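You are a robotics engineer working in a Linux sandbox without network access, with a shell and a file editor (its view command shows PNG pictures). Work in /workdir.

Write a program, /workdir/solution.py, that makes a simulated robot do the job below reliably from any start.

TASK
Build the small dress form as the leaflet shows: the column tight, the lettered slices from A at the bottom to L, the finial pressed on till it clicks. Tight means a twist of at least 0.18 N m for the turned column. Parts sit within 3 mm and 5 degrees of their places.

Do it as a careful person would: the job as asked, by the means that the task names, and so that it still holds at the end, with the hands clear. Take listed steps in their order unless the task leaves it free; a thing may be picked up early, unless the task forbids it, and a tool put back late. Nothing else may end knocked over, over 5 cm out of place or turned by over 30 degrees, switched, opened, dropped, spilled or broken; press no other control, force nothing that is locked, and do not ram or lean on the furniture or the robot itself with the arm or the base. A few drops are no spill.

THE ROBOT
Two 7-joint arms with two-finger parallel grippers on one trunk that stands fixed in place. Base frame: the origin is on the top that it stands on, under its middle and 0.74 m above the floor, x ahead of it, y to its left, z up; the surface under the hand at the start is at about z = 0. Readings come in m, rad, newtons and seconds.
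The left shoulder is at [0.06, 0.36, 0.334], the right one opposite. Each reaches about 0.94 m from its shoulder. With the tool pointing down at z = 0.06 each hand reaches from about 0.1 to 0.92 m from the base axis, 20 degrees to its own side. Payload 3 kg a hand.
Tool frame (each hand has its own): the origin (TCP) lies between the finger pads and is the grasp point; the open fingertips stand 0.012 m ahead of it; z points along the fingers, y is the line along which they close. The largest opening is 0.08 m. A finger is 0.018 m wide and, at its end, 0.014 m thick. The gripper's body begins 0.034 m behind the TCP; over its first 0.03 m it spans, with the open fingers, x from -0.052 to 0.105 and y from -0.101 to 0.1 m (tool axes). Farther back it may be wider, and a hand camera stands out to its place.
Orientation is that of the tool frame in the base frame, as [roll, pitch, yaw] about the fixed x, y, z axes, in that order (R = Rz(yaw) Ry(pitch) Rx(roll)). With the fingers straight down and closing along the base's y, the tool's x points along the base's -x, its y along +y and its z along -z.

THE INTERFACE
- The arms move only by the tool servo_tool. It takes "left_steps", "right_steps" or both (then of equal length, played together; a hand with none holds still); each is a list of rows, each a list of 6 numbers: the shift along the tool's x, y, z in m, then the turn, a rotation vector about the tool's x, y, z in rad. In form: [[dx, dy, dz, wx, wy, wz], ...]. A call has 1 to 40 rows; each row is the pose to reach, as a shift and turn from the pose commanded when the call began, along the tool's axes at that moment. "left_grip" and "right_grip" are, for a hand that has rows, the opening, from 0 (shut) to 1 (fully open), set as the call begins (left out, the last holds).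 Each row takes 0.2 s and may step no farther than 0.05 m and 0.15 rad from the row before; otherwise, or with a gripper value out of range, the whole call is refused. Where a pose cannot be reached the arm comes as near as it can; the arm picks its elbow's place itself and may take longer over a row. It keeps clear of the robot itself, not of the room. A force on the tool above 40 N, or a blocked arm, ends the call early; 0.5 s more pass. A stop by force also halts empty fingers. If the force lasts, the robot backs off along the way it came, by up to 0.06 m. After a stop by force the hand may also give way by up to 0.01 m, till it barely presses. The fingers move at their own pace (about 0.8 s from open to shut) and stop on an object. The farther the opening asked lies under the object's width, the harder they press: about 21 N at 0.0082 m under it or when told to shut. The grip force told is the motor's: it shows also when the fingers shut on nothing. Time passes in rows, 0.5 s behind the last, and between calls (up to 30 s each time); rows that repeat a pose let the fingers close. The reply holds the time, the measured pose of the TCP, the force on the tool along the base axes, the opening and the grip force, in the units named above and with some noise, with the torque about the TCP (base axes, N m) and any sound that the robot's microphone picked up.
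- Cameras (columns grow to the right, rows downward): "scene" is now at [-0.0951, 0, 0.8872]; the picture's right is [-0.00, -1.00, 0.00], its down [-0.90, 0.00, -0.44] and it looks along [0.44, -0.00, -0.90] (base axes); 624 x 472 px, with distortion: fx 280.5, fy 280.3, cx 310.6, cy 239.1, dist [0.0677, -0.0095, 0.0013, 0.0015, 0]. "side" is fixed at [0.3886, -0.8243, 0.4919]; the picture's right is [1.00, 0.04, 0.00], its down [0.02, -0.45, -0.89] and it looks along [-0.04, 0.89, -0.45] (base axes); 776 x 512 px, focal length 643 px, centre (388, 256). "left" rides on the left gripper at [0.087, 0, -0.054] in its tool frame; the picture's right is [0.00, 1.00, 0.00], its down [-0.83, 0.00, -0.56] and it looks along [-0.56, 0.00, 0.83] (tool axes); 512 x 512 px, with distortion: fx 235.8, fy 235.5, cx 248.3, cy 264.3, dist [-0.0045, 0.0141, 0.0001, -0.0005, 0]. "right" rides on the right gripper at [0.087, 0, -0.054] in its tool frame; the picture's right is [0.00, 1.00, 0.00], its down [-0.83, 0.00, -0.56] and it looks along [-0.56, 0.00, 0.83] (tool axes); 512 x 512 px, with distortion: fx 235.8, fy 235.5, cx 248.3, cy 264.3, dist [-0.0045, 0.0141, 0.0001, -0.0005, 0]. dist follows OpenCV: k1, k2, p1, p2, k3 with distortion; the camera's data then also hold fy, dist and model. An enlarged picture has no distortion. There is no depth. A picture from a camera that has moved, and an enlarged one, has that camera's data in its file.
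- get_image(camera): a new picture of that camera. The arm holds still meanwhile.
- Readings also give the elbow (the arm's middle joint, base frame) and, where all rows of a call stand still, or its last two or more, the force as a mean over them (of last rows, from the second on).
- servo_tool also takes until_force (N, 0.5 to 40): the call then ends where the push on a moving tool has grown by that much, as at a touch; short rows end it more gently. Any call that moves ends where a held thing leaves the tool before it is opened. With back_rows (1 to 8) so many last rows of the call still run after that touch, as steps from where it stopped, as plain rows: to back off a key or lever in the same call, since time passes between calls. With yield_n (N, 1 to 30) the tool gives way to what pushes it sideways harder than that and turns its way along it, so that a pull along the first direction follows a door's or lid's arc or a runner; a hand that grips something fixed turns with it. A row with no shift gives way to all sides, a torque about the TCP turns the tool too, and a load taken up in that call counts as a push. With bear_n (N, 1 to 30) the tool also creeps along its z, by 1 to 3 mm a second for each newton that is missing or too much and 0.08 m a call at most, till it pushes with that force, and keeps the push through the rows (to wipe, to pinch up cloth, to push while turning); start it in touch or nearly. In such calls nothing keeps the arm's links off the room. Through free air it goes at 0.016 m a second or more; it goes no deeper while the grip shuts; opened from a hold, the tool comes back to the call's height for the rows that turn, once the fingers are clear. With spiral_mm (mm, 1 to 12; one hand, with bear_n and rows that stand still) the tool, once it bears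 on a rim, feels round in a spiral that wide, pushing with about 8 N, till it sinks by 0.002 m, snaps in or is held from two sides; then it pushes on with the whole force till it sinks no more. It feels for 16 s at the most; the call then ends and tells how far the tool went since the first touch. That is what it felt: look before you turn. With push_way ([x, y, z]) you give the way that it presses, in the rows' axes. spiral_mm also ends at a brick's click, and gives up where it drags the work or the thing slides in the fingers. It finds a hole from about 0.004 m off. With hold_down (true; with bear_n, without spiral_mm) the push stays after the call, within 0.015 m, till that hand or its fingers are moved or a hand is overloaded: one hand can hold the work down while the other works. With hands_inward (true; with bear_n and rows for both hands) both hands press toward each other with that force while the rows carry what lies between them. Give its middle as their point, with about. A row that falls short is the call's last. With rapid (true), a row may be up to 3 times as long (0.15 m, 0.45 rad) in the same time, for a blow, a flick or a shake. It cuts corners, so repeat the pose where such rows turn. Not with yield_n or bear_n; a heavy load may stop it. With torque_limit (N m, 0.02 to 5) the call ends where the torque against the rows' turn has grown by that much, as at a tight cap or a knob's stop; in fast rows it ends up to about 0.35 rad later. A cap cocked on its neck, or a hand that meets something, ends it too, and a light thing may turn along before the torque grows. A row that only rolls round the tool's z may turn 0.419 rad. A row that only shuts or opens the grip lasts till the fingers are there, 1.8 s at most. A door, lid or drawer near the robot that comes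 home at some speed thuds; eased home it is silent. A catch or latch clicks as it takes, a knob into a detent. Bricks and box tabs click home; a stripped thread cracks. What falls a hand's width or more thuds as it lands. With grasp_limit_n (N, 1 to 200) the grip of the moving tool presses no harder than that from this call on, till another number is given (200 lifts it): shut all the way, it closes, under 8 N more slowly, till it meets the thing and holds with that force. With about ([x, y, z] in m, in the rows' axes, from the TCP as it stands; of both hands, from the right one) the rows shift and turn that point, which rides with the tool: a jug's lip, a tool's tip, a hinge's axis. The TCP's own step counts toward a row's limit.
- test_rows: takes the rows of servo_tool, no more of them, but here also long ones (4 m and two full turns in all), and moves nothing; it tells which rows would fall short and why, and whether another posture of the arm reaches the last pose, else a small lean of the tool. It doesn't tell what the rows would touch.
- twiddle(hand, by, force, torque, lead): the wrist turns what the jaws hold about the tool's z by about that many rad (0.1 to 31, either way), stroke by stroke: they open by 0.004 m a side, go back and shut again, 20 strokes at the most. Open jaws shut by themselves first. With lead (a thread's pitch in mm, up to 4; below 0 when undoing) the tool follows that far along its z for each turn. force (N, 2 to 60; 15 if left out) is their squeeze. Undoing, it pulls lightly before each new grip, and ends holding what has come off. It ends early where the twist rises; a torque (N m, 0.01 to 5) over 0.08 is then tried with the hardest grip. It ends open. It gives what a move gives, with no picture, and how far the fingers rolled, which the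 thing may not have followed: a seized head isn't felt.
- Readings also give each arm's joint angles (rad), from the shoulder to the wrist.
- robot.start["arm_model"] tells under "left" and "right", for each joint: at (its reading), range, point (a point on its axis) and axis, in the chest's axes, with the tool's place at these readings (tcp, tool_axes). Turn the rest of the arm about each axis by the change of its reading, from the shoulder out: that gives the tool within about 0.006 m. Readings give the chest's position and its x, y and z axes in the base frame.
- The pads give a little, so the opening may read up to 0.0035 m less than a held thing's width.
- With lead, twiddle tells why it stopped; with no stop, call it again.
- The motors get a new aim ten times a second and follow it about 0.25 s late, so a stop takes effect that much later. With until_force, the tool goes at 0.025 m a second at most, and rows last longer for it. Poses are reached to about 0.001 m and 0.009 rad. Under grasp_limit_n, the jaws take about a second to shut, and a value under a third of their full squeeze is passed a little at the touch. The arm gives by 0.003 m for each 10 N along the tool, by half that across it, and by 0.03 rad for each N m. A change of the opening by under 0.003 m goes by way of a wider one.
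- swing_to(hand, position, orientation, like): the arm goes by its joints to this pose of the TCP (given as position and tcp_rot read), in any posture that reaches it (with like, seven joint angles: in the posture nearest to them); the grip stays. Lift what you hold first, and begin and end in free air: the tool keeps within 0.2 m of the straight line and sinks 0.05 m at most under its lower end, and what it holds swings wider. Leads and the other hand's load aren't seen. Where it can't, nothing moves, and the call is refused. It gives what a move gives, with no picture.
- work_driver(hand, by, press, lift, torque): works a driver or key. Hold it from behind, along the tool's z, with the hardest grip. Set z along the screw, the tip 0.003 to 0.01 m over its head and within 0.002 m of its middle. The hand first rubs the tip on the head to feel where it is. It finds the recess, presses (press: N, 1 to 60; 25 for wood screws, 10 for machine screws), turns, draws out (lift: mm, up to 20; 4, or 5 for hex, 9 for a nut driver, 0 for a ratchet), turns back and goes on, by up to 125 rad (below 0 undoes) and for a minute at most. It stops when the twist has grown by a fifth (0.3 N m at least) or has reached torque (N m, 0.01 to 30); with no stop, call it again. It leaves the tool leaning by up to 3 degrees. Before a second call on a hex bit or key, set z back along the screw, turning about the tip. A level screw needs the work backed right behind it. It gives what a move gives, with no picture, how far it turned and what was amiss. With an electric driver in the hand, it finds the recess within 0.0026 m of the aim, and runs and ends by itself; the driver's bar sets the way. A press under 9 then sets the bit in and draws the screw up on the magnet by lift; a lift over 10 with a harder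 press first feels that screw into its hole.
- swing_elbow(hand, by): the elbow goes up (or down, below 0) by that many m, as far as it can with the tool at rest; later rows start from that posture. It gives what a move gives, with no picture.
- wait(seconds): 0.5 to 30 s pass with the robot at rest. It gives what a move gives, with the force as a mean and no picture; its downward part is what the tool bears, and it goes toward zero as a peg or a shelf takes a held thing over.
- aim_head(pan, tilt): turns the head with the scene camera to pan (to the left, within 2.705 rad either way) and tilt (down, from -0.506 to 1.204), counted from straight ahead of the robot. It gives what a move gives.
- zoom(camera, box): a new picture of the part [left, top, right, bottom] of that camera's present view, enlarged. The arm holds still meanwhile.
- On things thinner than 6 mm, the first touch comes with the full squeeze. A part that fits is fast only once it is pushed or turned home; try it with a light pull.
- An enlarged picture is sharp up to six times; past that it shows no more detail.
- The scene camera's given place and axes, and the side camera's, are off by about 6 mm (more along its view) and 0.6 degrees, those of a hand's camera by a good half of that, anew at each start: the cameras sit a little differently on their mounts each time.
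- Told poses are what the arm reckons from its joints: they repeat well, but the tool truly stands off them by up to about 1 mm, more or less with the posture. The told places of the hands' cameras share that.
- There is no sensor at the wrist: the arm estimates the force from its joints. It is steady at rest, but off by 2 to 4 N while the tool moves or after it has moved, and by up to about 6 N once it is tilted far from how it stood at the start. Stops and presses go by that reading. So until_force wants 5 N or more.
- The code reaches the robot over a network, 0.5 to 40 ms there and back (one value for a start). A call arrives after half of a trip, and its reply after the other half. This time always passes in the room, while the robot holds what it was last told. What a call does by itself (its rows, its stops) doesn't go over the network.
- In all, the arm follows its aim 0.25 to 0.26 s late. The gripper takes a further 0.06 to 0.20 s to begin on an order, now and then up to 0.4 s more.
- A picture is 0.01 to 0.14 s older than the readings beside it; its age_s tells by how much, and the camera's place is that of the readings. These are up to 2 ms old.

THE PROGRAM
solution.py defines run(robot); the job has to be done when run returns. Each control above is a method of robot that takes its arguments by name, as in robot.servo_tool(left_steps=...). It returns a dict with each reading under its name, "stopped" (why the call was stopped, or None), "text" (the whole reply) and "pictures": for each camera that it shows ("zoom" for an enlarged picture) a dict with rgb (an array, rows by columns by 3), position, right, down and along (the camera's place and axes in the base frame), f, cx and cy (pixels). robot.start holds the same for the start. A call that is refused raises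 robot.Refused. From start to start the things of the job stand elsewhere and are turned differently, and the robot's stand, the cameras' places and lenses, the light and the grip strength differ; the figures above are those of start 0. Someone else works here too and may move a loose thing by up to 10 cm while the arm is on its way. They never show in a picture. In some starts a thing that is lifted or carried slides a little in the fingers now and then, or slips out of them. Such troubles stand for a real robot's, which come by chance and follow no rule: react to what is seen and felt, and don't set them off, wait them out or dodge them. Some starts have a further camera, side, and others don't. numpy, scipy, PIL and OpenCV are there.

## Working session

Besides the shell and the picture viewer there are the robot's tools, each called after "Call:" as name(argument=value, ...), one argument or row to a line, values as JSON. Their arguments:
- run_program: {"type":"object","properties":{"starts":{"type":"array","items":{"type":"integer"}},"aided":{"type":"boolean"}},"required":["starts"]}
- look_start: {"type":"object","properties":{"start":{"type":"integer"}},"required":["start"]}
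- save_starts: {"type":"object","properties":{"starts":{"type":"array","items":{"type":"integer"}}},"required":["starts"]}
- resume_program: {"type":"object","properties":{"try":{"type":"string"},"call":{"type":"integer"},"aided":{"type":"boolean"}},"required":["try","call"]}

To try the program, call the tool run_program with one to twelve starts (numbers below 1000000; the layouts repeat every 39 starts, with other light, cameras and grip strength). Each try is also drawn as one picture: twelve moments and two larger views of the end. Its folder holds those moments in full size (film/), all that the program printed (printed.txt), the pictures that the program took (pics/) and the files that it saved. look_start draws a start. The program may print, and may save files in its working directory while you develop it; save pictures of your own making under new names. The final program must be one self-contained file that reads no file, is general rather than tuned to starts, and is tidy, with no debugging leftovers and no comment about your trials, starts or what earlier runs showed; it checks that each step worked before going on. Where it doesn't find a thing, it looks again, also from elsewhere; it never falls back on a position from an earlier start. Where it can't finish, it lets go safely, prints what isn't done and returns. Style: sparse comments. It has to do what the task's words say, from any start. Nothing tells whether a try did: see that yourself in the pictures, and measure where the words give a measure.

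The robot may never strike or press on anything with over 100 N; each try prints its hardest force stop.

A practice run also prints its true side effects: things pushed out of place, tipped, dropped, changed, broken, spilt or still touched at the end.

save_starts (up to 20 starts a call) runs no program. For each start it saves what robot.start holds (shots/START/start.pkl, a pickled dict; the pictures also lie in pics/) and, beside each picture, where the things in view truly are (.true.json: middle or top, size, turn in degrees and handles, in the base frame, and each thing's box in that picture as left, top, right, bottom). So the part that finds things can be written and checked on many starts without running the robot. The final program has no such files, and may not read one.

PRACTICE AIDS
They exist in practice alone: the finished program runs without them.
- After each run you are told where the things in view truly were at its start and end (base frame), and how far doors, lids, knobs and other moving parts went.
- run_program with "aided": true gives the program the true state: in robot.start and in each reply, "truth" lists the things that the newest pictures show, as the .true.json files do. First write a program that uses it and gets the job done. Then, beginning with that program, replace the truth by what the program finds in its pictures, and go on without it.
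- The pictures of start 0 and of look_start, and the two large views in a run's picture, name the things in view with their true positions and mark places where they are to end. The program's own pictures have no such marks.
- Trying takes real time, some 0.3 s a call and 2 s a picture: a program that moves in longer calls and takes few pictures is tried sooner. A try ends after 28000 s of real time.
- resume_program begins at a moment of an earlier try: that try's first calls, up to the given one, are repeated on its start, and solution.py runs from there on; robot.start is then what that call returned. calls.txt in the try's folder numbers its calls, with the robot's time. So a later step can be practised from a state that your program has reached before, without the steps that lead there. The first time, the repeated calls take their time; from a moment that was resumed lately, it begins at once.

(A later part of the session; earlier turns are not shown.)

Call:
run_program(
  starts=[105,106,107,108,109,110,111,112,113,114,142,117],
)

```text
start 105: the program ran to its end; ended at 679 s after 549 calls; force stops 0; side effects: none; picture: runs/035_start105/film.png
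truly, at the start (base frame, m): form foot middle [0.39, -0.132, 0.022], turned -84.0 degrees; column collar middle [0.322, 0.135, 0.005], turned 45.0 degrees; hip plate middle [0.496, -0.118, 0.011], turned -93.0 degrees; form slice middle [0.411, 0.036, 0.01], turned 59.0 degrees; form slice middle [0.265, -0.421, 0.01], turned -76.0 degrees; form slice middle [0.109, 0.153, 0.01], turned 101.0 degrees; form slice middle [0.379, -0.249, 0.01], turned -23.0 degrees; form slice middle [0.478, 0.291, 0.01], turned -86.0 degrees; form slice middle [0.5, -0.354, 0.01], turned 41.0 degrees; form slice middle [0.5, 0.003, 0.01], turned 100.0 degrees; form slice middle [0.241, -0.271, 0.01], turned 19.0 degrees; form slice middle [0.439, 0.174, 0.01], turned 96.0 degrees; form slice middle [0.387, -0.374, 0.01], turned -62.0 degrees; form slice middle [0.26, 0.044, 0.01], turned -9.0 degrees; form slice middle [0.516, -0.267, 0.011], turned -85.0 degrees; form neck middle [0.201, -0.048, 0.019], turned 114.0 degrees
truly, at the end (base frame, m): form foot middle [0.39, -0.133, 0.022], turned -84.0 degrees; column collar middle [0.39, -0.133, 0.027], turned 16.0 degrees; hip plate middle [0.391, -0.132, 0.092], turned 0.0 degrees; form slice middle [0.391, -0.132, 0.106], turned 0.0 degrees; form slice middle [0.391, -0.132, 0.119], turned 0.0 degrees; form slice middle [0.391, -0.132, 0.132], turned 0.0 degrees; form slice middle [0.391, -0.133, 0.145], turned 0.0 degrees; form slice middle [0.391, -0.135, 0.158], turned 0.0 degrees; form slice middle [0.391, -0.135, 0.171], turned 0.0 degrees; form slice middle [0.391, -0.136, 0.184], turned -1.0 degrees; form slice middle [0.391, -0.137, 0.197], turned -1.0 degrees; form slice middle [0.39, -0.139, 0.21], turned -1.0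 degrees; form slice middle [0.39, -0.137, 0.223], turned -1.0 degrees; form slice middle [0.39, -0.134, 0.236], turned 0.0 degrees; form slice middle [0.391, -0.133, 0.25], turned 0.0 degrees; form neck middle [0.391, -0.134, 0.271], turned 137.0 degrees
T: the right hand has no clear way
T: C has moved or fallen
The dress form is built.
real 840 cpu 66

start 106: the program ran to its end; ended at 590 s after 508 calls; force stops 0; side effects: none; picture: runs/035_start106/film.png
truly, at the start (base frame, m): form foot middle [0.402, -0.132, 0.022], turned -176.0 degrees; column collar middle [0.242, -0.021, 0.005], turned 140.0 degrees; hip plate middle [0.457, 0.267, 0.011], turned -150.0 degrees; form slice middle [0.412, -0.001, 0.01], turned 62.0 degrees; form slice middle [0.297, -0.347, 0.01], turned 90.0 degrees; form slice middle [0.284, 0.139, 0.01], turned 174.0 degrees; form slice middle [0.385, -0.253, 0.01], turned 169.0 degrees; form slice middle [0.503, 0.157, 0.01], turned -92.0 degrees; form slice middle [0.473, -0.349, 0.01], turned 3.0 degrees; form slice middle [0.5, 0.062, 0.01], turned 104.0 degrees; form slice middle [0.188, -0.368, 0.01], turned -94.0 degrees; form slice middle [0.404, 0.135, 0.01], turned -77.0 degrees; form slice middle [0.381, -0.394, 0.01], turned -88.0 degrees; form slice middle [0.161, 0.048, 0.01], turned 88.0 degrees; form slice middle [0.494, -0.272, 0.011], turned 102.0 degrees; form neck middle [0.133, 0.203, 0.019], turned 157.0 degrees
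truly, at the end (base frame, m): form foot middle [0.403, -0.132, 0.022], turned -175.0 degrees; column collar middle [0.403, -0.132, 0.027], turned 147.0 degrees; hip plate middle [0.403, -0.131, 0.092], turned 23.0 degrees; form slice middle [0.403, -0.131, 0.106], turned 23.0 degrees; form slice middle [0.403, -0.13, 0.119], turned 22.0 degrees; form slice middle [0.403, -0.131, 0.132], turned 22.0 degrees; form slice middle [0.403, -0.132, 0.145], turned 22.0 degrees; form slice middle [0.404, -0.133, 0.158], turned 22.0 degrees; form slice middle [0.404, -0.133, 0.171], turned 22.0 degrees; form slice middle [0.405, -0.133, 0.184], turned 22.0 degrees; form slice middle [0.405, -0.134, 0.197], turned 22.0 degrees; form slice middle [0.406, -0.136, 0.21], turned 22.0 degrees; form slice middle [0.406, -0.133, 0.223], turned 22.0 degrees; form slice middle [0.405, -0.131, 0.236], turned 21.0 degrees; form slice middle [0.405, -0.13, 0.25], turned 22.0 degrees; form neck middle [0.405, -0.132, 0.271], turned 111.0 degrees
The dress form is built.
real 756 cpu 51

start 107: the program ran to its end; ended at 688 s after 559 calls; force stops 0; side effects: none; picture: runs/035_start107/film.png
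truly, at the start (base frame, m): form foot middle [0.368, -0.069, 0.022], turned -71.0 degrees; column collar middle [0.192, -0.049, 0.005], turned 39.0 degrees; hip plate middle [0.487, -0.042, 0.011], turned -96.0 degrees; form slice middle [0.348, 0.078, 0.01], turned -57.0 degrees; form slice middle [0.261, -0.401, 0.01], turned 42.0 degrees; form slice middle [0.171, 0.228, 0.01], turned -128.0 degrees; form slice middle [0.417, -0.205, 0.01], turned -100.0 degrees; form slice middle [0.577, 0.21, 0.01], turned -1.0 degrees; form slice middle [0.454, -0.345, 0.01], turned -16.0 degrees; form slice middle [0.445, 0.066, 0.01], turned -177.0 degrees; form slice middle [0.287, -0.265, 0.01], turned -81.0 degrees; form slice middle [0.417, 0.231, 0.01], turned -25.0 degrees; form slice middle [0.375, -0.323, 0.01], turned -87.0 degrees; form slice middle [0.206, 0.031, 0.01], turned 17.0 degrees; form slice middle [0.485, -0.167, 0.011], turned -101.0 degrees; form neck middle [0.293, 0.244, 0.019], turned -52.0 degrees
truly, at the end (base frame, m): form foot middle [0.309, -0.119, 0.022], turned -63.0 degrees; column collar middle [0.309, -0.119, 0.027], turned -85.0 degrees; hip plate middle [0.31, -0.118, 0.092], turned -45.0 degrees; form slice middle [0.31, -0.118, 0.106], turned -45.0 degrees; form slice middle [0.311, -0.118, 0.119], turned -45.0 degrees; form slice middle [0.31, -0.118, 0.132], turned -45.0 degrees; form slice middle [0.31, -0.118, 0.145], turned -45.0 degrees; form slice middle [0.309, -0.119, 0.158], turned -45.0 degrees; form slice middle [0.309, -0.119, 0.171], turned -45.0 degrees; form slice middle [0.308, -0.12, 0.184], turned -45.0 degrees; form slice middle [0.307, -0.12, 0.197], turned -45.0 degrees; form slice middle [0.306,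 -0.122, 0.21], turned -45.0 degrees; form slice middle [0.308, -0.12, 0.223], turned -45.0 degrees; form slice middle [0.31, -0.118, 0.236], turned -45.0 degrees; form slice middle [0.31, -0.117, 0.25], turned -45.0 degrees; form neck middle [0.309, -0.118, 0.271], turned -70.0 degrees
T: collar has moved or fallen
T: foot is not seen where it was put
The dress form is built.
real 850 cpu 67

start 108: the program ran to its end; ended at 651 s after 527 calls; force stops 0; side effects: none; picture: runs/035_start108/film.png
truly, at the start (base frame, m): form foot middle [0.362, -0.086, 0.022], turned -89.0 degrees; column collar middle [0.146, -0.073, 0.005], turned 26.0 degrees; hip plate middle [0.476, -0.059, 0.011], turned -91.0 degrees; form slice middle [0.389, 0.066, 0.01], turned 100.0 degrees; form slice middle [0.052, -0.214, 0.01], turned 56.0 degrees; form slice middle [0.129, 0.179, 0.01], turned -6.0 degrees; form slice middle [0.378, -0.203, 0.01], turned -93.0 degrees; form slice middle [0.493, 0.268, 0.01], turned -70.0 degrees; form slice middle [0.486, -0.245, 0.01], turned 97.0 degrees; form slice middle [0.477, 0.032, 0.01], turned -91.0 degrees; form slice middle [0.211, -0.205, 0.01], turned -55.0 degrees; form slice middle [0.37, 0.186, 0.01], turned -33.0 degrees; form slice middle [0.315, -0.305, 0.01], turned -119.0 degrees; form slice middle [0.187, 0.036, 0.01], turned 129.0 degrees; form slice middle [0.47, -0.148, 0.011], turned 0.0 degrees; form neck middle [0.284, 0.325, 0.019], turned 128.0 degrees
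truly, at the end (base frame, m): form foot middle [0.363, -0.087, 0.022], turned -88.0 degrees; column collar middle [0.363, -0.087, 0.027], turned -1.0 degrees; hip plate middle [0.363, -0.088, 0.092], turned -158.0 degrees; form slice middle [0.363, -0.088, 0.106], turned -158.0 degrees; form slice middle [0.363, -0.089, 0.119], turned -158.0 degrees; form slice middle [0.363, -0.088, 0.132], turned -158.0 degrees; form slice middle [0.363, -0.087, 0.145], turned -158.0 degrees; form slice middle [0.362, -0.086, 0.158], turned -157.0 degrees; form slice middle [0.362, -0.085, 0.171], turned -157.0 degrees; form slice middle [0.362, -0.085, 0.184], turned -157.0 degrees; form slice middle [0.362, -0.084, 0.197], turned -157.0 degrees; form slice middle [0.361, -0.083, 0.21], turned -157.0 degrees; form slice middle [0.362, -0.085, 0.223], turned -157.0 degrees; form slice middle [0.362, -0.088, 0.236], turned -157.0 degrees; form slice middle [0.363, -0.089, 0.25], turned -157.0 degrees; form neck middle [0.363, -0.088, 0.271], turned 92.0 degrees
The dress form is built.
real 829 cpu 58

start 109: the program ran to its end; ended at 691 s after 558 calls; force stops 0; side effects: none; picture: runs/035_start109/film.png
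truly, at the start (base frame, m): form foot middle [0.38, -0.172, 0.022], turned -96.0 degrees; column collar middle [0.174, -0.391, 0.005], turned -44.0 degrees; hip plate middle [0.496, -0.222, 0.011], turned -98.0 degrees; form slice middle [0.366, -0.031, 0.01], turned 67.0 degrees; form slice middle [0.297, -0.481, 0.01], turned 29.0 degrees; form slice middle [0.245, 0.029, 0.01], turned -89.0 degrees; form slice middle [0.401, -0.309, 0.01], turned -110.0 degrees; form slice middle [0.489, 0.122, 0.01], turned 52.0 degrees; form slice middle [0.6, -0.501, 0.01], turned 8.0 degrees; form slice middle [0.463, -0.067, 0.01], turned 3.0 degrees; form slice middle [0.213, -0.296, 0.01], turned 149.0 degrees; form slice middle [0.35, 0.102, 0.01], turned -14.0 degrees; form slice middle [0.411, -0.518, 0.01], turned -159.0 degrees; form slice middle [0.182, -0.14, 0.01], turned -25.0 degrees; form slice middle [0.498, -0.358, 0.011], turned -95.0 degrees; form neck middle [0.375, 0.254, 0.019], turned -164.0 degrees
truly, at the end (base frame, m): form foot middle [0.38, -0.172, 0.022], turned -93.0 degrees; column collar middle [0.38, -0.171, 0.027], turned -98.0 degrees; hip plate middle [0.38, -0.174, 0.092], turned 180.0 degrees; form slice middle [0.38, -0.173, 0.106], turned 179.0 degrees; form slice middle [0.38, -0.174, 0.119], turned 180.0 degrees; form slice middle [0.38, -0.174, 0.132], turned 180.0 degrees; form slice middle [0.38, -0.173, 0.145], turned 180.0 degrees; form slice middle [0.38, -0.172, 0.158], turned -180.0 degrees; form slice middle [0.38, -0.172, 0.171], turned -179.0 degrees; form slice middle [0.38, -0.171, 0.184], turned -180.0 degrees; form slice middle [0.381, -0.17, 0.197], turned -180.0 degrees; form slice middle [0.381, -0.167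, 0.21], turned -180.0 degrees; form slice middle [0.381, -0.17, 0.223], turned -180.0 degrees; form slice middle [0.381, -0.173, 0.236], turned -180.0 degrees; form slice middle [0.381, -0.174, 0.25], turned -180.0 degrees; form neck middle [0.382, -0.173, 0.271], turned 126.0 degrees
The dress form is built.
real 841 cpu 67

start 110: the program ran to its end; ended at 653 s after 555 calls; force stops 0; side effects: none; picture: runs/035_start110/film.png
truly, at the start (base frame, m): form foot middle [0.38, -0.029, 0.022], turned -81.0 degrees; column collar middle [0.095, -0.155, 0.005], turned -7.0 degrees; hip plate middle [0.494, -0.01, 0.011], turned -94.0 degrees; form slice middle [0.465, 0.095, 0.01], turned -170.0 degrees; form slice middle [0.261, -0.26, 0.01], turned 10.0 degrees; form slice middle [0.08, 0.141, 0.01], turned -179.0 degrees; form slice middle [0.399, -0.183, 0.01], turned 69.0 degrees; form slice middle [0.37, 0.299, 0.01], turned 163.0 degrees; form slice middle [0.534, -0.312, 0.01], turned 122.0 degrees; form slice middle [0.477, 0.197, 0.01], turned -68.0 degrees; form slice middle [0.299, -0.156, 0.01], turned -6.0 degrees; form slice middle [0.338, 0.192, 0.01], turned 132.0 degrees; form slice middle [0.386, -0.288, 0.01], turned 89.0 degrees; form slice middle [0.212, 0.099, 0.01], turned 140.0 degrees; form slice middle [0.493, -0.171, 0.011], turned 39.0 degrees; form neck middle [0.284, 0.384, 0.019], turned 83.0 degrees
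truly, at the end (base frame, m): form foot middle [0.38, -0.029, 0.022], turned -81.0 degrees; column collar middle [0.38, -0.029, 0.027], turned 22.0 degrees; hip plate middle [0.381, -0.03, 0.092], turned -158.0 degrees; form slice middle [0.381, -0.03, 0.106], turned -158.0 degrees; form slice middle [0.382, -0.031, 0.119], turned -158.0 degrees; form slice middle [0.381, -0.03, 0.132], turned -157.0 degrees; form slice middle [0.381, -0.029, 0.145], turned -157.0 degrees; form slice middle [0.381, -0.028, 0.158], turned -157.0 degrees; form slice middle [0.381, -0.028, 0.171], turned -157.0 degrees; form slice middle [0.38, -0.027, 0.184], turned -157.0 degrees; form slice middle [0.38, -0.026, 0.197], turned -157.0 degrees; form slice middle [0.379, -0.024, 0.21], turned -156.0 degrees; form slice middle [0.38, -0.026, 0.223], turned -157.0 degrees; form slice middle [0.381, -0.029, 0.236], turned -157.0 degrees; form slice middle [0.381, -0.03, 0.25], turned -157.0 degrees; form neck middle [0.38, -0.028, 0.271], turned 33.0 degrees
T: collar has moved or fallen
T: collar has moved or fallen
The dress form is built.
real 823 cpu 57

start 111: the program ran to its end; ended at 635 s after 527 calls; force stops 0; side effects: none; picture: runs/035_start111/film.png
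truly, at the start (base frame, m): form foot middle [0.415, -0.109, 0.022], turned -79.0 degrees; column collar middle [0.402, 0.243, 0.005], turned -77.0 degrees; hip plate middle [0.258, -0.101, 0.011], turned 53.0 degrees; form slice middle [0.348, 0.037, 0.01], turned -99.0 degrees; form slice middle [0.216, -0.429, 0.01], turned 167.0 degrees; form slice middle [0.164, 0.109, 0.01], turned 125.0 degrees; form slice middle [0.332, -0.258, 0.01], turned -152.0 degrees; form slice middle [0.494, 0.099, 0.01], turned -106.0 degrees; form slice middle [0.486, -0.36, 0.01], turned -110.0 degrees; form slice middle [0.474, 0.007, 0.01], turned 172.0 degrees; form slice middle [0.178, -0.303, 0.01], turned 165.0 degrees; form slice middle [0.382, 0.162, 0.01], turned 72.0 degrees; form slice middle [0.317, -0.362, 0.01], turned -79.0 degrees; form slice middle [0.186, 0.0, 0.01], turned 3.0 degrees; form slice middle [0.442, -0.269, 0.011], turned -56.0 degrees; form neck middle [0.295, 0.152, 0.019], turned 50.0 degrees
truly, at the end (base frame, m): form foot middle [0.415, -0.109, 0.022], turned -79.0 degrees; column collar middle [0.416, -0.109, 0.027], turned -105.0 degrees; hip plate middle [0.415, -0.108, 0.092], turned 23.0 degrees; form slice middle [0.415, -0.108, 0.106], turned 23.0 degrees; form slice middle [0.415, -0.107, 0.119], turned 23.0 degrees; form slice middle [0.415, -0.108, 0.132], turned 24.0 degrees; form slice middle [0.416, -0.109, 0.145], turned 24.0 degrees; form slice middle [0.416, -0.11, 0.158], turned 24.0 degrees; form slice middle [0.417, -0.111, 0.171], turned 24.0 degrees; form slice middle [0.417, -0.111, 0.184], turned 24.0 degrees; form slice middle [0.418, -0.113, 0.197], turned 24.0 degrees; form slice middle [0.418, -0.115,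 0.21], turned 24.0 degrees; form slice middle [0.417, -0.113, 0.223], turned 24.0 degrees; form slice middle [0.416, -0.11, 0.236], turned 24.0 degrees; form slice middle [0.416, -0.109, 0.25], turned 24.0 degrees; form neck middle [0.416, -0.11, 0.271], turned 25.0 degrees
The dress form is built.
real 802 cpu 55

start 112: the program ran to its end; ended at 643 s after 538 calls; force stops 0; side effects: none; picture: runs/035_start112/film.png
truly, at the start (base frame, m): form foot middle [0.336, 0.031, 0.022], turned -95.0 degrees; column collar middle [0.279, 0.176, 0.005], turned 104.0 degrees; hip plate middle [0.469, 0.111, 0.011], turned -86.0 degrees; form slice middle [0.354, 0.152, 0.01], turned -90.0 degrees; form slice middle [0.173, -0.251, 0.01], turned -28.0 degrees; form slice middle [0.28, 0.321, 0.01], turned 64.0 degrees; form slice middle [0.372, -0.11, 0.01], turned -17.0 degrees; form slice middle [0.472, 0.34, 0.01], turned -133.0 degrees; form slice middle [0.521, -0.273, 0.01], turned -64.0 degrees; form slice middle [0.473, 0.202, 0.01], turned 170.0 degrees; form slice middle [0.249, -0.13, 0.01], turned -167.0 degrees; form slice middle [0.37, 0.296, 0.01], turned -96.0 degrees; form slice middle [0.288, -0.223, 0.01], turned -97.0 degrees; form slice middle [0.174, 0.243, 0.01], turned 51.0 degrees; form slice middle [0.468, -0.007, 0.011], turned 58.0 degrees; form neck middle [0.144, 0.06, 0.019], turned 103.0 degrees
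truly, at the end (base frame, m): form foot middle [0.336, 0.031, 0.022], turned -95.0 degrees; column collar middle [0.336, 0.031, 0.027], turned 98.0 degrees; hip plate middle [0.337, 0.033, 0.092], turned -22.0 degrees; form slice middle [0.337, 0.033, 0.106], turned -22.0 degrees; form slice middle [0.337, 0.033, 0.119], turned -22.0 degrees; form slice middle [0.337, 0.032, 0.132], turned -22.0 degrees; form slice middle [0.337, 0.032, 0.145], turned -22.0 degrees; form slice middle [0.337, 0.03, 0.158], turned -22.0 degrees; form slice middle [0.337, 0.03, 0.171], turned -22.0 degrees; form slice middle [0.337, 0.029, 0.184], turned -22.0 degrees; form slice middle [0.336, 0.029, 0.197], turned -22.0 degrees; form slice middle [0.335, 0.027, 0.21], turned -22.0 degrees; form slice middle [0.336, 0.029, 0.223], turned -22.0 degrees; form slice middle [0.337, 0.032, 0.236], turned -22.0 degrees; form slice middle [0.337, 0.032, 0.25], turned -22.0 degrees; form neck middle [0.336, 0.031, 0.271], turned 130.0 degrees
The dress form is built.
real 810 cpu 62

start 113: the program ran to its end; ended at 601 s after 499 calls; force stops 0; side effects: none; picture: runs/035_start113/film.png
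truly, at the start (base frame, m): form foot middle [0.381, -0.059, 0.022], turned -94.0 degrees; column collar middle [0.165, -0.015, 0.005], turned 22.0 degrees; hip plate middle [0.499, -0.086, 0.011], turned -86.0 degrees; form slice middle [0.342, 0.076, 0.01], turned -65.0 degrees; form slice middle [0.096, -0.179, 0.01], turned 39.0 degrees; form slice middle [0.255, 0.289, 0.01], turned -48.0 degrees; form slice middle [0.384, -0.194, 0.01], turned -81.0 degrees; form slice middle [0.554, 0.241, 0.01], turned 30.0 degrees; form slice middle [0.403, -0.363, 0.01], turned 122.0 degrees; form slice middle [0.461, 0.1, 0.01], turned 169.0 degrees; form slice middle [0.253, -0.194, 0.01], turned -102.0 degrees; form slice middle [0.442, 0.236, 0.01], turned -169.0 degrees; form slice middle [0.303, -0.289, 0.01], turned -5.0 degrees; form slice middle [0.221, 0.09, 0.01], turned -101.0 degrees; form slice middle [0.506, -0.213, 0.011], turned 74.0 degrees; form neck middle [0.233, -0.018, 0.019], turned 71.0 degrees
truly, at the end (base frame, m): form foot middle [0.38, -0.059, 0.022], turned -90.0 degrees; column collar middle [0.381, -0.059, 0.027], turned -2.0 degrees; hip plate middle [0.381, -0.061, 0.092], turned -157.0 degrees; form slice middle [0.381, -0.061, 0.106], turned -157.0 degrees; form slice middle [0.382, -0.061, 0.119], turned -157.0 degrees; form slice middle [0.382, -0.061, 0.132], turned -157.0 degrees; form slice middle [0.381, -0.06, 0.145], turned -157.0 degrees; form slice middle [0.38, -0.059, 0.158], turned -157.0 degrees; form slice middle [0.38, -0.058, 0.171], turned -158.0 degrees; form slice middle [0.38, -0.058, 0.184], turned -157.0 degrees; form slice middle [0.38, -0.057, 0.197], turned -157.0 degrees; form slice middle [0.379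, -0.055, 0.21], turned -158.0 degrees; form slice middle [0.38, -0.057, 0.223], turned -158.0 degrees; form slice middle [0.381, -0.06, 0.236], turned -158.0 degrees; form slice middle [0.381, -0.061, 0.25], turned -158.0 degrees; form neck middle [0.381, -0.06, 0.271], turned 54.0 degrees
The dress form is built.
real 759 cpu 55

start 114: the program ran to its end; ended at 650 s after 529 calls; force stops 0; side effects: none; picture: runs/035_start114/film.png
truly, at the start (base frame, m): form foot middle [0.378, 0.039, 0.022], turned 146.0 degrees; column collar middle [0.259, 0.27, 0.005], turned 22.0 degrees; hip plate middle [0.146, -0.004, 0.011], turned 169.0 degrees; form slice middle [0.347, 0.194, 0.01], turned -1.0 degrees; form slice middle [0.199, -0.216, 0.01], turned 53.0 degrees; form slice middle [0.178, 0.284, 0.01], turned 65.0 degrees; form slice middle [0.391, -0.13, 0.01], turned -87.0 degrees; form slice middle [0.466, 0.284, 0.01], turned 162.0 degrees; form slice middle [0.56, -0.213, 0.01], turned -92.0 degrees; form slice middle [0.477, 0.189, 0.01], turned -109.0 degrees; form slice middle [0.253, -0.099, 0.01], turned -66.0 degrees; form slice middle [0.345, 0.303, 0.01], turned -117.0 degrees; form slice middle [0.324, -0.249, 0.01], turned -10.0 degrees; form slice middle [0.178, 0.109, 0.01], turned 14.0 degrees; form slice middle [0.469, -0.131, 0.011], turned 54.0 degrees; form neck middle [0.339, 0.461, 0.019], turned 83.0 degrees
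truly, at the end (base frame, m): form foot middle [0.378, 0.039, 0.022], turned 150.0 degrees; column collar middle [0.378, 0.039, 0.027], turned 6.0 degrees; hip plate middle [0.377, 0.038, 0.092], turned 157.0 degrees; form slice middle [0.377, 0.038, 0.106], turned 157.0 degrees; form slice middle [0.377, 0.037, 0.119], turned 157.0 degrees; form slice middle [0.378, 0.037, 0.132], turned 157.0 degrees; form slice middle [0.378, 0.038, 0.145], turned 157.0 degrees; form slice middle [0.379, 0.04, 0.158], turned 157.0 degrees; form slice middle [0.379, 0.04, 0.171], turned 157.0 degrees; form slice middle [0.379, 0.041, 0.184], turned 156.0 degrees; form slice middle [0.379, 0.042, 0.197], turned 156.0 degrees; form slice middle [0.38, 0.044, 0.21], turned 156.0 degrees; form slice middle [0.379, 0.041, 0.223], turned 156.0 degrees; form slice middle [0.378, 0.038, 0.236], turned 156.0 degrees; form slice middle [0.378, 0.037, 0.25], turned 156.0 degrees; form neck middle [0.378, 0.038, 0.271], turned 38.0 degrees
T: it found no way there; nothing moved
T: E has moved or fallen
The dress form is built.
real 798 cpu 57

start 142: the program ran to its end; ended at 801 s after 627 calls; force stops 0; side effects: none; picture: runs/035_start142/film.png
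truly, at the start (base frame, m): form foot middle [0.32, -0.02, 0.022], turned -114.0 degrees; column collar middle [0.108, 0.003, 0.005], turned -60.0 degrees; hip plate middle [0.447, -0.036, 0.011], turned -99.0 degrees; form slice middle [0.328, 0.123, 0.01], turned -89.0 degrees; form slice middle [0.244, -0.334, 0.01], turned -92.0 degrees; form slice middle [0.237, 0.31, 0.01], turned -3.0 degrees; form slice middle [0.329, -0.169, 0.01], turned -14.0 degrees; form slice middle [0.479, 0.263, 0.01], turned -79.0 degrees; form slice middle [0.425, -0.291, 0.01], turned -60.0 degrees; form slice middle [0.41, 0.129, 0.01], turned -117.0 degrees; form slice middle [0.082, -0.08, 0.01], turned -163.0 degrees; form slice middle [0.375, 0.264, 0.01], turned 50.0 degrees; form slice middle [0.325, -0.273, 0.01], turned -87.0 degrees; form slice middle [0.185, 0.05, 0.01], turned -95.0 degrees; form slice middle [0.424, -0.163, 0.011], turned 24.0 degrees; form neck middle [0.169, 0.396, 0.019], turned -70.0 degrees
truly, at the end (base frame, m): form foot middle [0.32, -0.02, 0.022], turned -114.0 degrees; column collar middle [0.32, -0.02, 0.027], turned -50.0 degrees; hip plate middle [0.32, -0.022, 0.092], turned -180.0 degrees; form slice middle [0.32, -0.022, 0.106], turned -180.0 degrees; form slice middle [0.32, -0.023, 0.119], turned -180.0 degrees; form slice middle [0.32, -0.022, 0.132], turned 180.0 degrees; form slice middle [0.321, -0.021, 0.145], turned 180.0 degrees; form slice middle [0.32, -0.019, 0.158], turned -180.0 degrees; form slice middle [0.32, -0.019, 0.171], turned 180.0 degrees; form slice middle [0.32, -0.018, 0.184], turned 180.0 degrees; form slice middle [0.32, -0.017, 0.197], turned 180.0 degrees; form slice middle [0.32, -0.014,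 0.21], turned 180.0 degrees; form slice middle [0.32, -0.017, 0.223], turned 180.0 degrees; form slice middle [0.319, -0.02, 0.236], turned 179.0 degrees; form slice middle [0.32, -0.021, 0.25], turned 180.0 degrees; form neck middle [0.32, -0.02, 0.271], turned -134.0 degrees
T: B has moved or fallen
T: it found no way there; nothing moved
The dress form is built.
real 980 cpu 91

start 117: the program ran to its end; ended at 622 s after 517 calls; force stops 0; side effects: none; picture: runs/035_start117/film.png
truly, at the start (base frame, m): form foot middle [0.386, 0.033, 0.022], turned -92.0 degrees; column collar middle [0.149, 0.033, 0.005], turned -37.0 degrees; hip plate middle [0.499, 0.022, 0.011], turned -99.0 degrees; form slice middle [0.327, 0.205, 0.01], turned -94.0 degrees; form slice middle [0.145, -0.217, 0.01], turned -155.0 degrees; form slice middle [0.232, 0.172, 0.01], turned 80.0 degrees; form slice middle [0.35, -0.163, 0.01], turned -96.0 degrees; form slice middle [0.524, 0.29, 0.01], turned -88.0 degrees; form slice middle [0.57, -0.25, 0.01], turned 63.0 degrees; form slice middle [0.472, 0.177, 0.01], turned 6.0 degrees; form slice middle [0.256, -0.157, 0.01], turned 110.0 degrees; form slice middle [0.381, 0.315, 0.01], turned 79.0 degrees; form slice middle [0.281, -0.302, 0.01], turned 76.0 degrees; form slice middle [0.255, 0.078, 0.01], turned 165.0 degrees; form slice middle [0.486, -0.09, 0.011], turned -110.0 degrees; form neck middle [0.473, 0.363, 0.019], turned 3.0 degrees
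truly, at the end (base frame, m): form foot middle [0.387, 0.033, 0.022], turned -81.0 degrees; column collar middle [0.387, 0.032, 0.027], turned 4.0 degrees; hip plate middle [0.387, 0.031, 0.092], turned 180.0 degrees; form slice middle [0.387, 0.031, 0.106], turned 180.0 degrees; form slice middle [0.388, 0.03, 0.119], turned 180.0 degrees; form slice middle [0.387, 0.031, 0.132], turned 180.0 degrees; form slice middle [0.387, 0.032, 0.145], turned 180.0 degrees; form slice middle [0.388, 0.033, 0.158], turned 180.0 degrees; form slice middle [0.388, 0.033, 0.171], turned 180.0 degrees; form slice middle [0.388, 0.033, 0.184], turned 180.0 degrees; form slice middle [0.388, 0.034, 0.197], turned 180.0 degrees; form slice middle [0.388, 0.036, 0.21], turned 180.0 degrees; form slice middle [0.388, 0.034, 0.223], turned 179.0 degrees; form slice middle [0.388, 0.031, 0.236], turned 179.0 degrees; form slice middle [0.388, 0.03, 0.25], turned 179.0 degrees; form neck middle [0.388, 0.031, 0.271], turned -44.0 degrees
T: C has moved or fallen
The dress form is built.
real 778 cpu 54
```

```bash
cd /workdir && cat build.sh && wc -l src/* && grep -E "PLAN neck" runs/034_start103/log.txt runs/035_start142/log.txt; cat exp/why2.py
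```

```text
#!/bin/bash
# usage: ./build.sh [extra files...]   (dev build);  ./build.sh final
if [ "$1" = final ]; then
  cat src/*.py | grep -v '# DEV$' > solution.py
else
  cat src/*.py exp/dev.py "$@" > solution.py
fi
python3 -m pyflakes solution.py 2>/dev/null; python3 -c "import ast;ast.parse(open('solution.py').read())"; wc -l solution.py
   116 src/a_head.py
   105 src/b_shape.py
    58 src/c_parts.py
   251 src/d_view.py
   302 src/e_arm.py
   198 src/f_room.py
   106 src/g_grips.py
   211 src/h_survey.py
   180 src/i_plan.py
   191 src/j_track.py
   312 src/k_build.py
  2030 total
runs/034_start103/log.txt:[  840] PLAN neck left 3.8 grip 3.0 lean 1.0 use 2 [319.7, -21.4, 251.2] yaw -45.1 up [0.0, 0.0, 1.0]
runs/035_start142/log.txt:[  867] PLAN neck left 3.9 grip 3.0 lean 1.0 use 2 [319.3, -19.5, 251.8] yaw -45.5 up [0.0, 0.0, 1.0]
import sys; sys.path.insert(0,'/workdir/exp')
from mock import *
np.set_printoptions(legacy='1.25')
def why(b,n):
    p=b.loose[n][:3,3]; print(p)
    print({m:(T[:2,3]-p[:2]).round(3) for m,T in b.loose.items() if norm(T[:3,3]-p)<0.2})
    if SHAPES[n].round and lies_flat(b.loose[n]): b.loose[n]=pose(p)@spin(b.arms[int(p[1]<0)].bearing(p))
    T=b.loose[n]; rel=b.relief([n]).widened(.004); out=[]
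    for arm in b.arms:
        gs=grips(n,T); P=np.array([T@g.tool for g in gs]); q,s=arm.postures(P); q2,s2=arm.postures(shift(z=.045)@P); o=b.other(arm)
        r=arm.room(q,o,o.upright(o.parks)); r2=arm.room(q2,o,o.upright(o.parks))
        for k,g in enumerate(gs):
            hand=hand_points(round(g.opening,3)); pts=apply(P[k],hand); fl=rel.at(pts)
            least=np.where(hand[:,0]>0.05,0.097,0.102); rr=np.hypot(pts[:,0]-arm.shoulder[0],abs(pts[:,1])-0.36)
            pen=np.where(pts[:,2]<0.16,least-rr,-1); i=pen.argmax(); j=(pts[:,2]-fl).argmin()
            bad=max(pen[i],0)*3+max(0,-(pts[:,2]-fl)[j])*0.2+max(0,min(max(s[k],s2[k]),3)-1)*.05+max(0,-min(r[k],r2[k]))
            out.append((bad,f"{arm.name} w{g.width*1000:.0f} z{P[k,2,3]:.3f} lean {np.arcsin(P[k,2,0]):.2f} yaw {yaw_of(P[k]@DOWN):.2f} s {s[k]:.2f} {s2[k]:.2f} room {r[k]:.3f} keepout {pen[i]:.3f} at {hand[i].round(3)} op {g.opening:.3f} all {rel.headroom(arm,q[k:k+1],g.opening)[0]:.3f} floor {(pts[:,2]-fl)[j]:.3f} at {hand[j].round(3)} {pts[j].round(3)}"))
    for x in sorted(out)[:8]: print(x[1])
if __name__=='__main__': why(layout(int(sys.argv[1]))[0],sys.argv[2])
```

```bash
cd /workdir && cat src/k_build*
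```

```text
# ---------------------------------------------------------------- building

PITCH = 1.25 * MM
TIGHT = 0.3
# How far above its seat a part may stand before it is screwed or pressed home.
PROUD = {"column": 0.008, "finial": 0.007}


class Builder(Tracker):
    """Moves the parts."""

    def __init__(self, robot):
        super().__init__(robot)
        self.unfastened, self.looked_around = set(), []

    def approach(self, arm, name, grip):
        """Takes the hand just over a part; gives the pose for the grip."""
        goal = self.loose[name] @ grip.tool
        hover = shift(z=frame_of(name, self.loose[name], 0.034)[:, 2].max() + 0.6 * grip.opening * abs(goal[2, 1]) - goal[2, 3])
        arm.set_opening(grip.opening or 0.05)
        self.travel(arm, hover @ goal)
        goal = self.locate(arm, name) @ grip.tool
        arm.go(shift(z=-0.016) @ hover @ goal)
        return goal

    def pick(self, arm, name, grip):
        goal = self.approach(arm, name, grip)
        try:
            arm.line(goal, 0.005, until_force=8)
            if arm.now[2, 3] > goal[2, 3] + 0.003:
                raise Trouble(f"something is in the way of the fingers at {name}")
            if self.in_sight(arm, name):
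                goal = self.locate(arm, name) @ grip.tool
            arm.settle(goal, (0, 0, 0), MM)
            arm.set_opening(0)
            if not -0.005 < arm.gap - grip.width < 0.003:
                raise Trouble(f"the fingers did not close on {name}")
        except Trouble:
            arm.set_opening(grip.opening)
            raise
        part = inv(arm.now) @ self.loose.pop(name)
        part[1, 3] = 0.0 if SHAPES[name].round and abs(part[1, 2]) < 0.7 else inv(grip.tool)[1, 3]
        arm.hold, self.missing[name] = Hold(name, part, arm.gap), goal[:3, 3]
        arm.lift(0.03, 0.012)

    def release(self, arm):
        """Opens the fingers and lifts them clear."""
        hold, arm.hold = arm.hold, None
        clear = frame_of(hold.name, arm.now @ hold.part, 0.028)[:, 2].max()
        arm.set_opening(min(hold.width + 0.016, OPEN))
        arm.lift(max(clear - arm.now[2, 3], 0.02))

    def lower(self, arm, target, force, step=0.0025):
        """Lowers the held part till it bears; gives how far above the target it then is."""
        goal = target @ inv(arm.hold.part)
        arm.lift(goal[2, 3] - arm.now[2, 3] - 0.003, step, until_force=force)
        return (arm.now @ arm.hold.part)[2, 3] - target[2, 3]

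    def set_down(self, arm, target):
        name = arm.hold.name
        self.travel(arm, shift(z=0.045) @ target @ inv(arm.hold.part))
        with contextlib.suppress(Unseen):
            self.gauge_hold(arm)
        # A part that has turned in the fingers is put straight only if the hand has room to lean.
        if self.relief().headroom(arm, arm.postures([target @ inv(arm.hold.part)], arm.posture)[0], arm.gap)[0] < -MM:
            target = SHAPES[name].resting(SHAPES[name].footing(target), arm.now @ arm.hold.part)
        arm.go(shift(z=0.04) @ target @ inv(arm.hold.part))
        if self.lower(arm, target, 7, 0.004) > 0.005:
            self.ground = self.ground.with_parts({name: target @ shift(z=MM - SHAPES[name].seat)})
            raise Trouble(f"something is in the way under {name}")
        self.release(arm)
        if lies_flat(target):
            self.note(name, target)
        else:
            self.lose(name, target[:3, 3])

    def slide_along(self, arm, name, touch, target):
        """Presses a fingertip on a part and draws it over the table."""
        goal = self.approach(arm, name, touch)
        move = (target - self.loose[name])[:2, 3]
        arm.set_opening(touch.opening)
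        arm.line(shift(z=-0.004) @ goal, 0.002, until_force=6)
        self.lose(name, target[:3, 3])
        arm.lift(-0.002)
        arm.line(pose(arm.now[:3, 3] + np.r_[move, 0], arm.aim[:3, :3]), 0.005, until_force=15)
        arm.lift(0.03)

    def put_away(self, arm):
        """Sets the held part down at a free place."""
        name, part, _ = arm.hold
        places = self.resting_places(name, arm.now[:3, 3] * (1, 1, 0))
        for turn in (np.eye(4), inv(level(arm.now @ part)) @ arm.now @ part, DOWN @ part) if places else ():
            targets = [SHAPES[name].resting(T[:3, 3], spin(yaw_of(T)) @ turn) for T, _ in places]
            poses = np.array(targets) @ inv(part)
            costs = self.efforts(arm, shift(z=0.004) @ poses, arm.gap + 0.016, self.relief()) + [cost for _, cost in places]
            if np.isfinite(costs.min()):
                self.failed.append((arm, poses[costs.argmin()]))
                self.set_down(arm, targets[costs.argmin()])
                return self.failed.pop()
        raise NoWay(f"{name} cannot be put down")

    def lookout(self, arm, goal, name):
        """A pose near goal from which the camera sees the top of the named part past the load."""
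        shape = SHAPES[name]
        points = apply(self.built[name], shape.points[shape.points[:, 2] >= shape.rim])
        steps = grid((0, -0.03, -0.055, -0.08, -0.105), (0, -0.04, 0.04), (0.045, 0.075, 0.11))
        poses = [pose(apply(spin(yaw_of(goal)), step)) @ goal for step in steps]
        costs = 0.4 * self.efforts(arm, poses, arm.gap, self.relief()) + 2 * norm(steps * (1, 2, 1))
        for k, T in enumerate(poses):
            framed = arm.camera.plain.shows(arm.camera.plain.pixels(apply(inv(T @ arm.mount), points)), 25)
            hidden = arm.hides(apply(arm.now @ inv(T), points), apply(arm.now, CAMERA_PLACE))
            costs[k] += 2 * np.mean(hidden | ~framed)
        return poses[costs.argmin()]

    def fit_on(self, arm, target):
        """Lowers the held part onto the pins of the tower; gives its seat, as this hand measures it, and the gap left."""
        name = arm.hold.name
        pin = PINS.get(name, under(name))
        for force, nudges in ((8, [(0, 0)]), (14, [(0, 0)]), (12, [(0, 0), (1, 0), (-1, 0), (0, 1), (0, -1)])):
            self.travel(arm, self.lookout(arm, target @ inv(arm.hold.part), pin))
            rise = self.gauge_tower(arm, pin)
            self.gauge_hold(arm)
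            seat = self.tower(name)[name]
            depth = self.built[pin][2, 3] + SHAPES[pin].height - seat[2, 3]
            plumb = np.clip((self.built["foot"] - seat)[:2, 3] / 2, -0.4 * MM, 0.4 * MM)
            target = shift(z=rise) @ (seat if name in SLICES else pose(seat[:3, 3], target[:3, :3]))
            above = shift(*plumb, depth + 0.003) @ target @ inv(arm.hold.part)
            arm.go(shift(z=0.012) @ above, above)
            for nudge in 1.8 * MM * np.array(nudges):
                arm.settle(shift(*nudge) @ above, arm.hold.part[:3, 3], 0.5 * MM)
                left = self.lower(arm, target, force)
                log("   LEFT", name, round(left * 1000, 1), "of", round(depth * 1000, 1), "rise", round(rise * 1000, 1), six(inv(target) @ arm.now @ arm.hold.part))  # DEV
                if left < PROUD.get(name, 0.002):
                    return target, left
                arm.lift(depth + 0.004 - left, 0.008)
            arm.lift(0.01)
        raise Trouble(f"{name} does not go onto {pin}")

    def mount(self, arm, target):
        name = arm.hold.name
        self.sounds.clear()
        target, left = self.fit_on(arm, target)
        self.release(arm)
        T, agreement = self.measure(arm, name, [target @ shift(z=left)], ON_TOWER)
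        if agreement < LIKELY or T[2, 3] - target[2, 3] > PROUD.get(name, 0.0025):
            raise Lost(name, target[:3, 3])
        self.built[name] = pose(self.tower(name)[name][:3, 3], target[:3, :3])
        self.unfastened |= {name} & set(PROUD)
        del self.missing[name]

    def longest_stroke(self):
        """The arm that can roll farthest on the column, the yaw at which it begins, and how far it gets."""
        place = apply(self.built["column"], upright_grips("column")[0].tool[:3, 3])
        strokes = []
        for arm in self.ready_arms:
            yaws = arm.bearing(place) + arm.side * arm.middle_roll + np.linspace(2.2, -2.2, 23)
            costs = self.efforts(arm, [tool_pose(place, yaw) for yaw in yaws], 0.04, self.relief(built={}))
            for run, in ndimage.find_objects(ndimage.label(np.isfinite(costs))[0]):
                merit = np.ptp(yaws[run]) - costs[run].mean() - norm(arm.now[:3, 3] - place)
                strokes.append((merit, arm, yaws[run][0], np.ptp(yaws[run])))
        if not any(stroke[3] > 0.7 for stroke in strokes):
            raise NoWay("no hand can turn the column")
        return max((stroke for stroke in strokes if stroke[3] > 0.7), key=lambda stroke: stroke[0])[1:]

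    def screw(self):
        """Runs the column down in long strokes, till it is seated and the twist stops two strokes in a row."""
        arm, yaw, stroke = self.longest_stroke()
        grip, proud, stops = upright_grips("column")[0], 0.004, 0

        def first_pose():
            return tool_pose(self.built["column"][:3, 3] + grip.tool[:3, 3] + (0, 0, proud), yaw)

        arm.set_opening(grip.opening)
        self.travel(arm, shift(z=0.04) @ first_pose())
        self.make_way(arm, arm.posture + np.outer((-0.6, 0, 0.6), (-1, 0, 1, 0, -0.5, 0, 0)))
        for _ in range(5 + int(50 / stroke)):
            proud = self.gauge_tower(arm, "column", proud)
            arm.go(first_pose())
            arm.settle(first_pose(), (0, 0, 0), 0.8 * MM)
            try:
                arm.set_opening(0)
                # Bearing down keeps the foot from turning along.
                arm.lift(-0.002)
                if arm.read("contact_force")[2] < 10:
                    arm.lift(-0.002)
                sink = np.clip(proud, 0, PITCH * stroke / (2 * np.pi))
                rolled = arm.roll(stroke, 0.08 if stops else 0.15 if proud < 1.6 * MM else 0.4, sink, torque_limit=TIGHT)
            finally:
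                arm.set_opening(grip.opening)
            log("   stroke", round(rolled, 2), "of", round(stroke, 1), "proud", round(proud * 1000, 1), truth_of("foot"))  # DEV
            stops = stops + 1 if rolled < stroke - 0.1 and proud < 2 * MM else 0
            if stops >= 2:
                self.unfastened.remove("column")
                return arm.lift(0.045)
            arm.roll(-rolled, 0.4)
        raise Trouble("the column does not come tight")

    def press(self):
        """Presses the finial home with a fingertip."""
        top = apply(self.built["finial"], (0, 0, SHAPES["finial"].height + TIP))
        poses = [tool_pose(top, yaw) for yaw in AROUND]
        costs = [self.efforts(arm, poses, 0.0, self.relief(built={})) + [0.2 * sum(apart(arm.now, T)) for T in poses]
                 for arm in self.ready_arms]
        which, k = np.unravel_index(np.argmin(costs), np.shape(costs))
        arm = self.ready_arms[which]
        self.travel(arm, shift(z=0.03) @ poses[k])
        proud = self.gauge_tower(arm, "finial", 0.003)
        top = apply(self.built["finial"], (0, 0, SHAPES["finial"].height + TIP))
        above = tool_pose(top + (0, 0, proud + 0.004), AROUND[k]) @ shift(y=0.005)
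        arm.set_opening(0)
        arm.go(above)
        for force in (15, 25, 35):
            arm.lift(top[2] - arm.now[2, 3] - 0.012, 0.001, until_force=force)
            log("   press", force, round((arm.now[2, 3] - top[2]) * 1000, 1), self.sounds)  # DEV
            arm.go(above)
            if clicked := self.sounds & {"click", "snap"}:
                break
        arm.lift(0.02, opening=0.04)
        proud = self.gauge_tower(arm, "finial")
        log("   pressed", round(proud * 1000, 1))  # DEV
        if not clicked or proud > PROUD["finial"] / 2:
            raise Trouble("the finial does not click home")
        self.unfastened.remove("finial")

    def carry_out(self, plan):
        _, name, arm, grip, target, use = plan
        log("PLAN", name, plan.arm.name, round(plan.cost, 1), "grip", round(plan.grip.cost, 1), "lean", round(tilt_of(self.loose[name] @ plan.grip.tool @ DOWN), 2), "use", plan.use, show(plan.target))  # DEV
        self.failed.append((arm, self.loose[name] @ grip.tool))
        if use == SLIDE:
            self.slide_along(arm, name, grip, target)
        else:
            self.pick(arm, name, grip)
            (self.mount if use == MOUNT else self.set_down)(arm, target)
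            self.failed.pop()
            self.least_gap = LEAST_GAP

    def back_off(self):
        """Lifts the hands over everything that may have moved."""
        top = max(T[2, 3] + SHAPES[name].height for name, T in self.built.items())
        for arm in self.arms:
            with contextlib.suppress(Trouble):
                self.rise(arm, max(top, 0.07) + 0.08)

    def step(self, name):
        """Sets right what went wrong before, then moves or fastens one part."""
        if self.tower_in_doubt:
            return self.find_tower()
        for arm in self.arms:
            if arm.hold:
                self.put_away(arm)
        for lost in set(self.missing) - (self.checked - {name}):
            self.checked.add(lost)
            return self.find(lost)
        for later in set(self.loose) - self.checked - {name}:
            self.checked.add(later)
            if self.hemmed_in(later) and (plan := self.detour(later)).arm:
                return self.carry_out(plan)
        if name in self.built:
            return self.screw() if name == "column" else self.press()
        plan, place = self.plan(name), self.loose[name][:3, 3]
        if plan.arm is None and all(norm(place - seen) > 0.03 for seen in self.looked_around):
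            self.look_around(place)
            return self.looked_around.append(place)
        return self.carry_out(plan if plan.arm else self.make_room(name))

    def todo(self):
        return [name for name in ORDER if name not in self.built or name in self.unfastened]

    def assemble(self):
        steps, troubles = Counter(), Counter()
        while self.todo():
            name = self.todo()[0]
            steps[name] += 1
            if steps[name] > 40:
                raise Trouble(f"{name} gets no nearer to its place")
            checkpoint(self, name)  # DEV
            try:
                self.step(name)
            except Trouble as trouble:
                log("TROUBLE", type(trouble).__name__, trouble); print("T:", trouble)  # DEV
                if isinstance(trouble, Lost):
                    self.lose(*trouble.args)
                troubles[name] += 1
                if troubles[name] > 14:
                    raise
                self.back_off()

    def stand_clear(self):
        for arm in self.arms:
            with contextlib.suppress(Trouble):
                if arm.hold:
                    self.put_away(arm)
            with contextlib.suppress(Trouble):
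                if arm.hold:
                    arm.lift(-arm.now[2, 3], 0.004, until_force=7)
                    self.release(arm)
            with contextlib.suppress(Trouble):
                self.travel(arm, arm.parks[0])


def run(robot):
    spy(robot)  # DEV
    builder = Builder(robot)
    try:
        builder.survey()
        builder.assemble()
    except Trouble as trouble:
        print(f"Stopped: {trouble}.")
    finally:
        builder.stand_clear()
        print("Not done: " + ", ".join(builder.todo()) if builder.todo() else "The dress form is built.")
    print("real", round(_tm.time() - _T0), "cpu", round(_tm.process_time()))  # DEV
```

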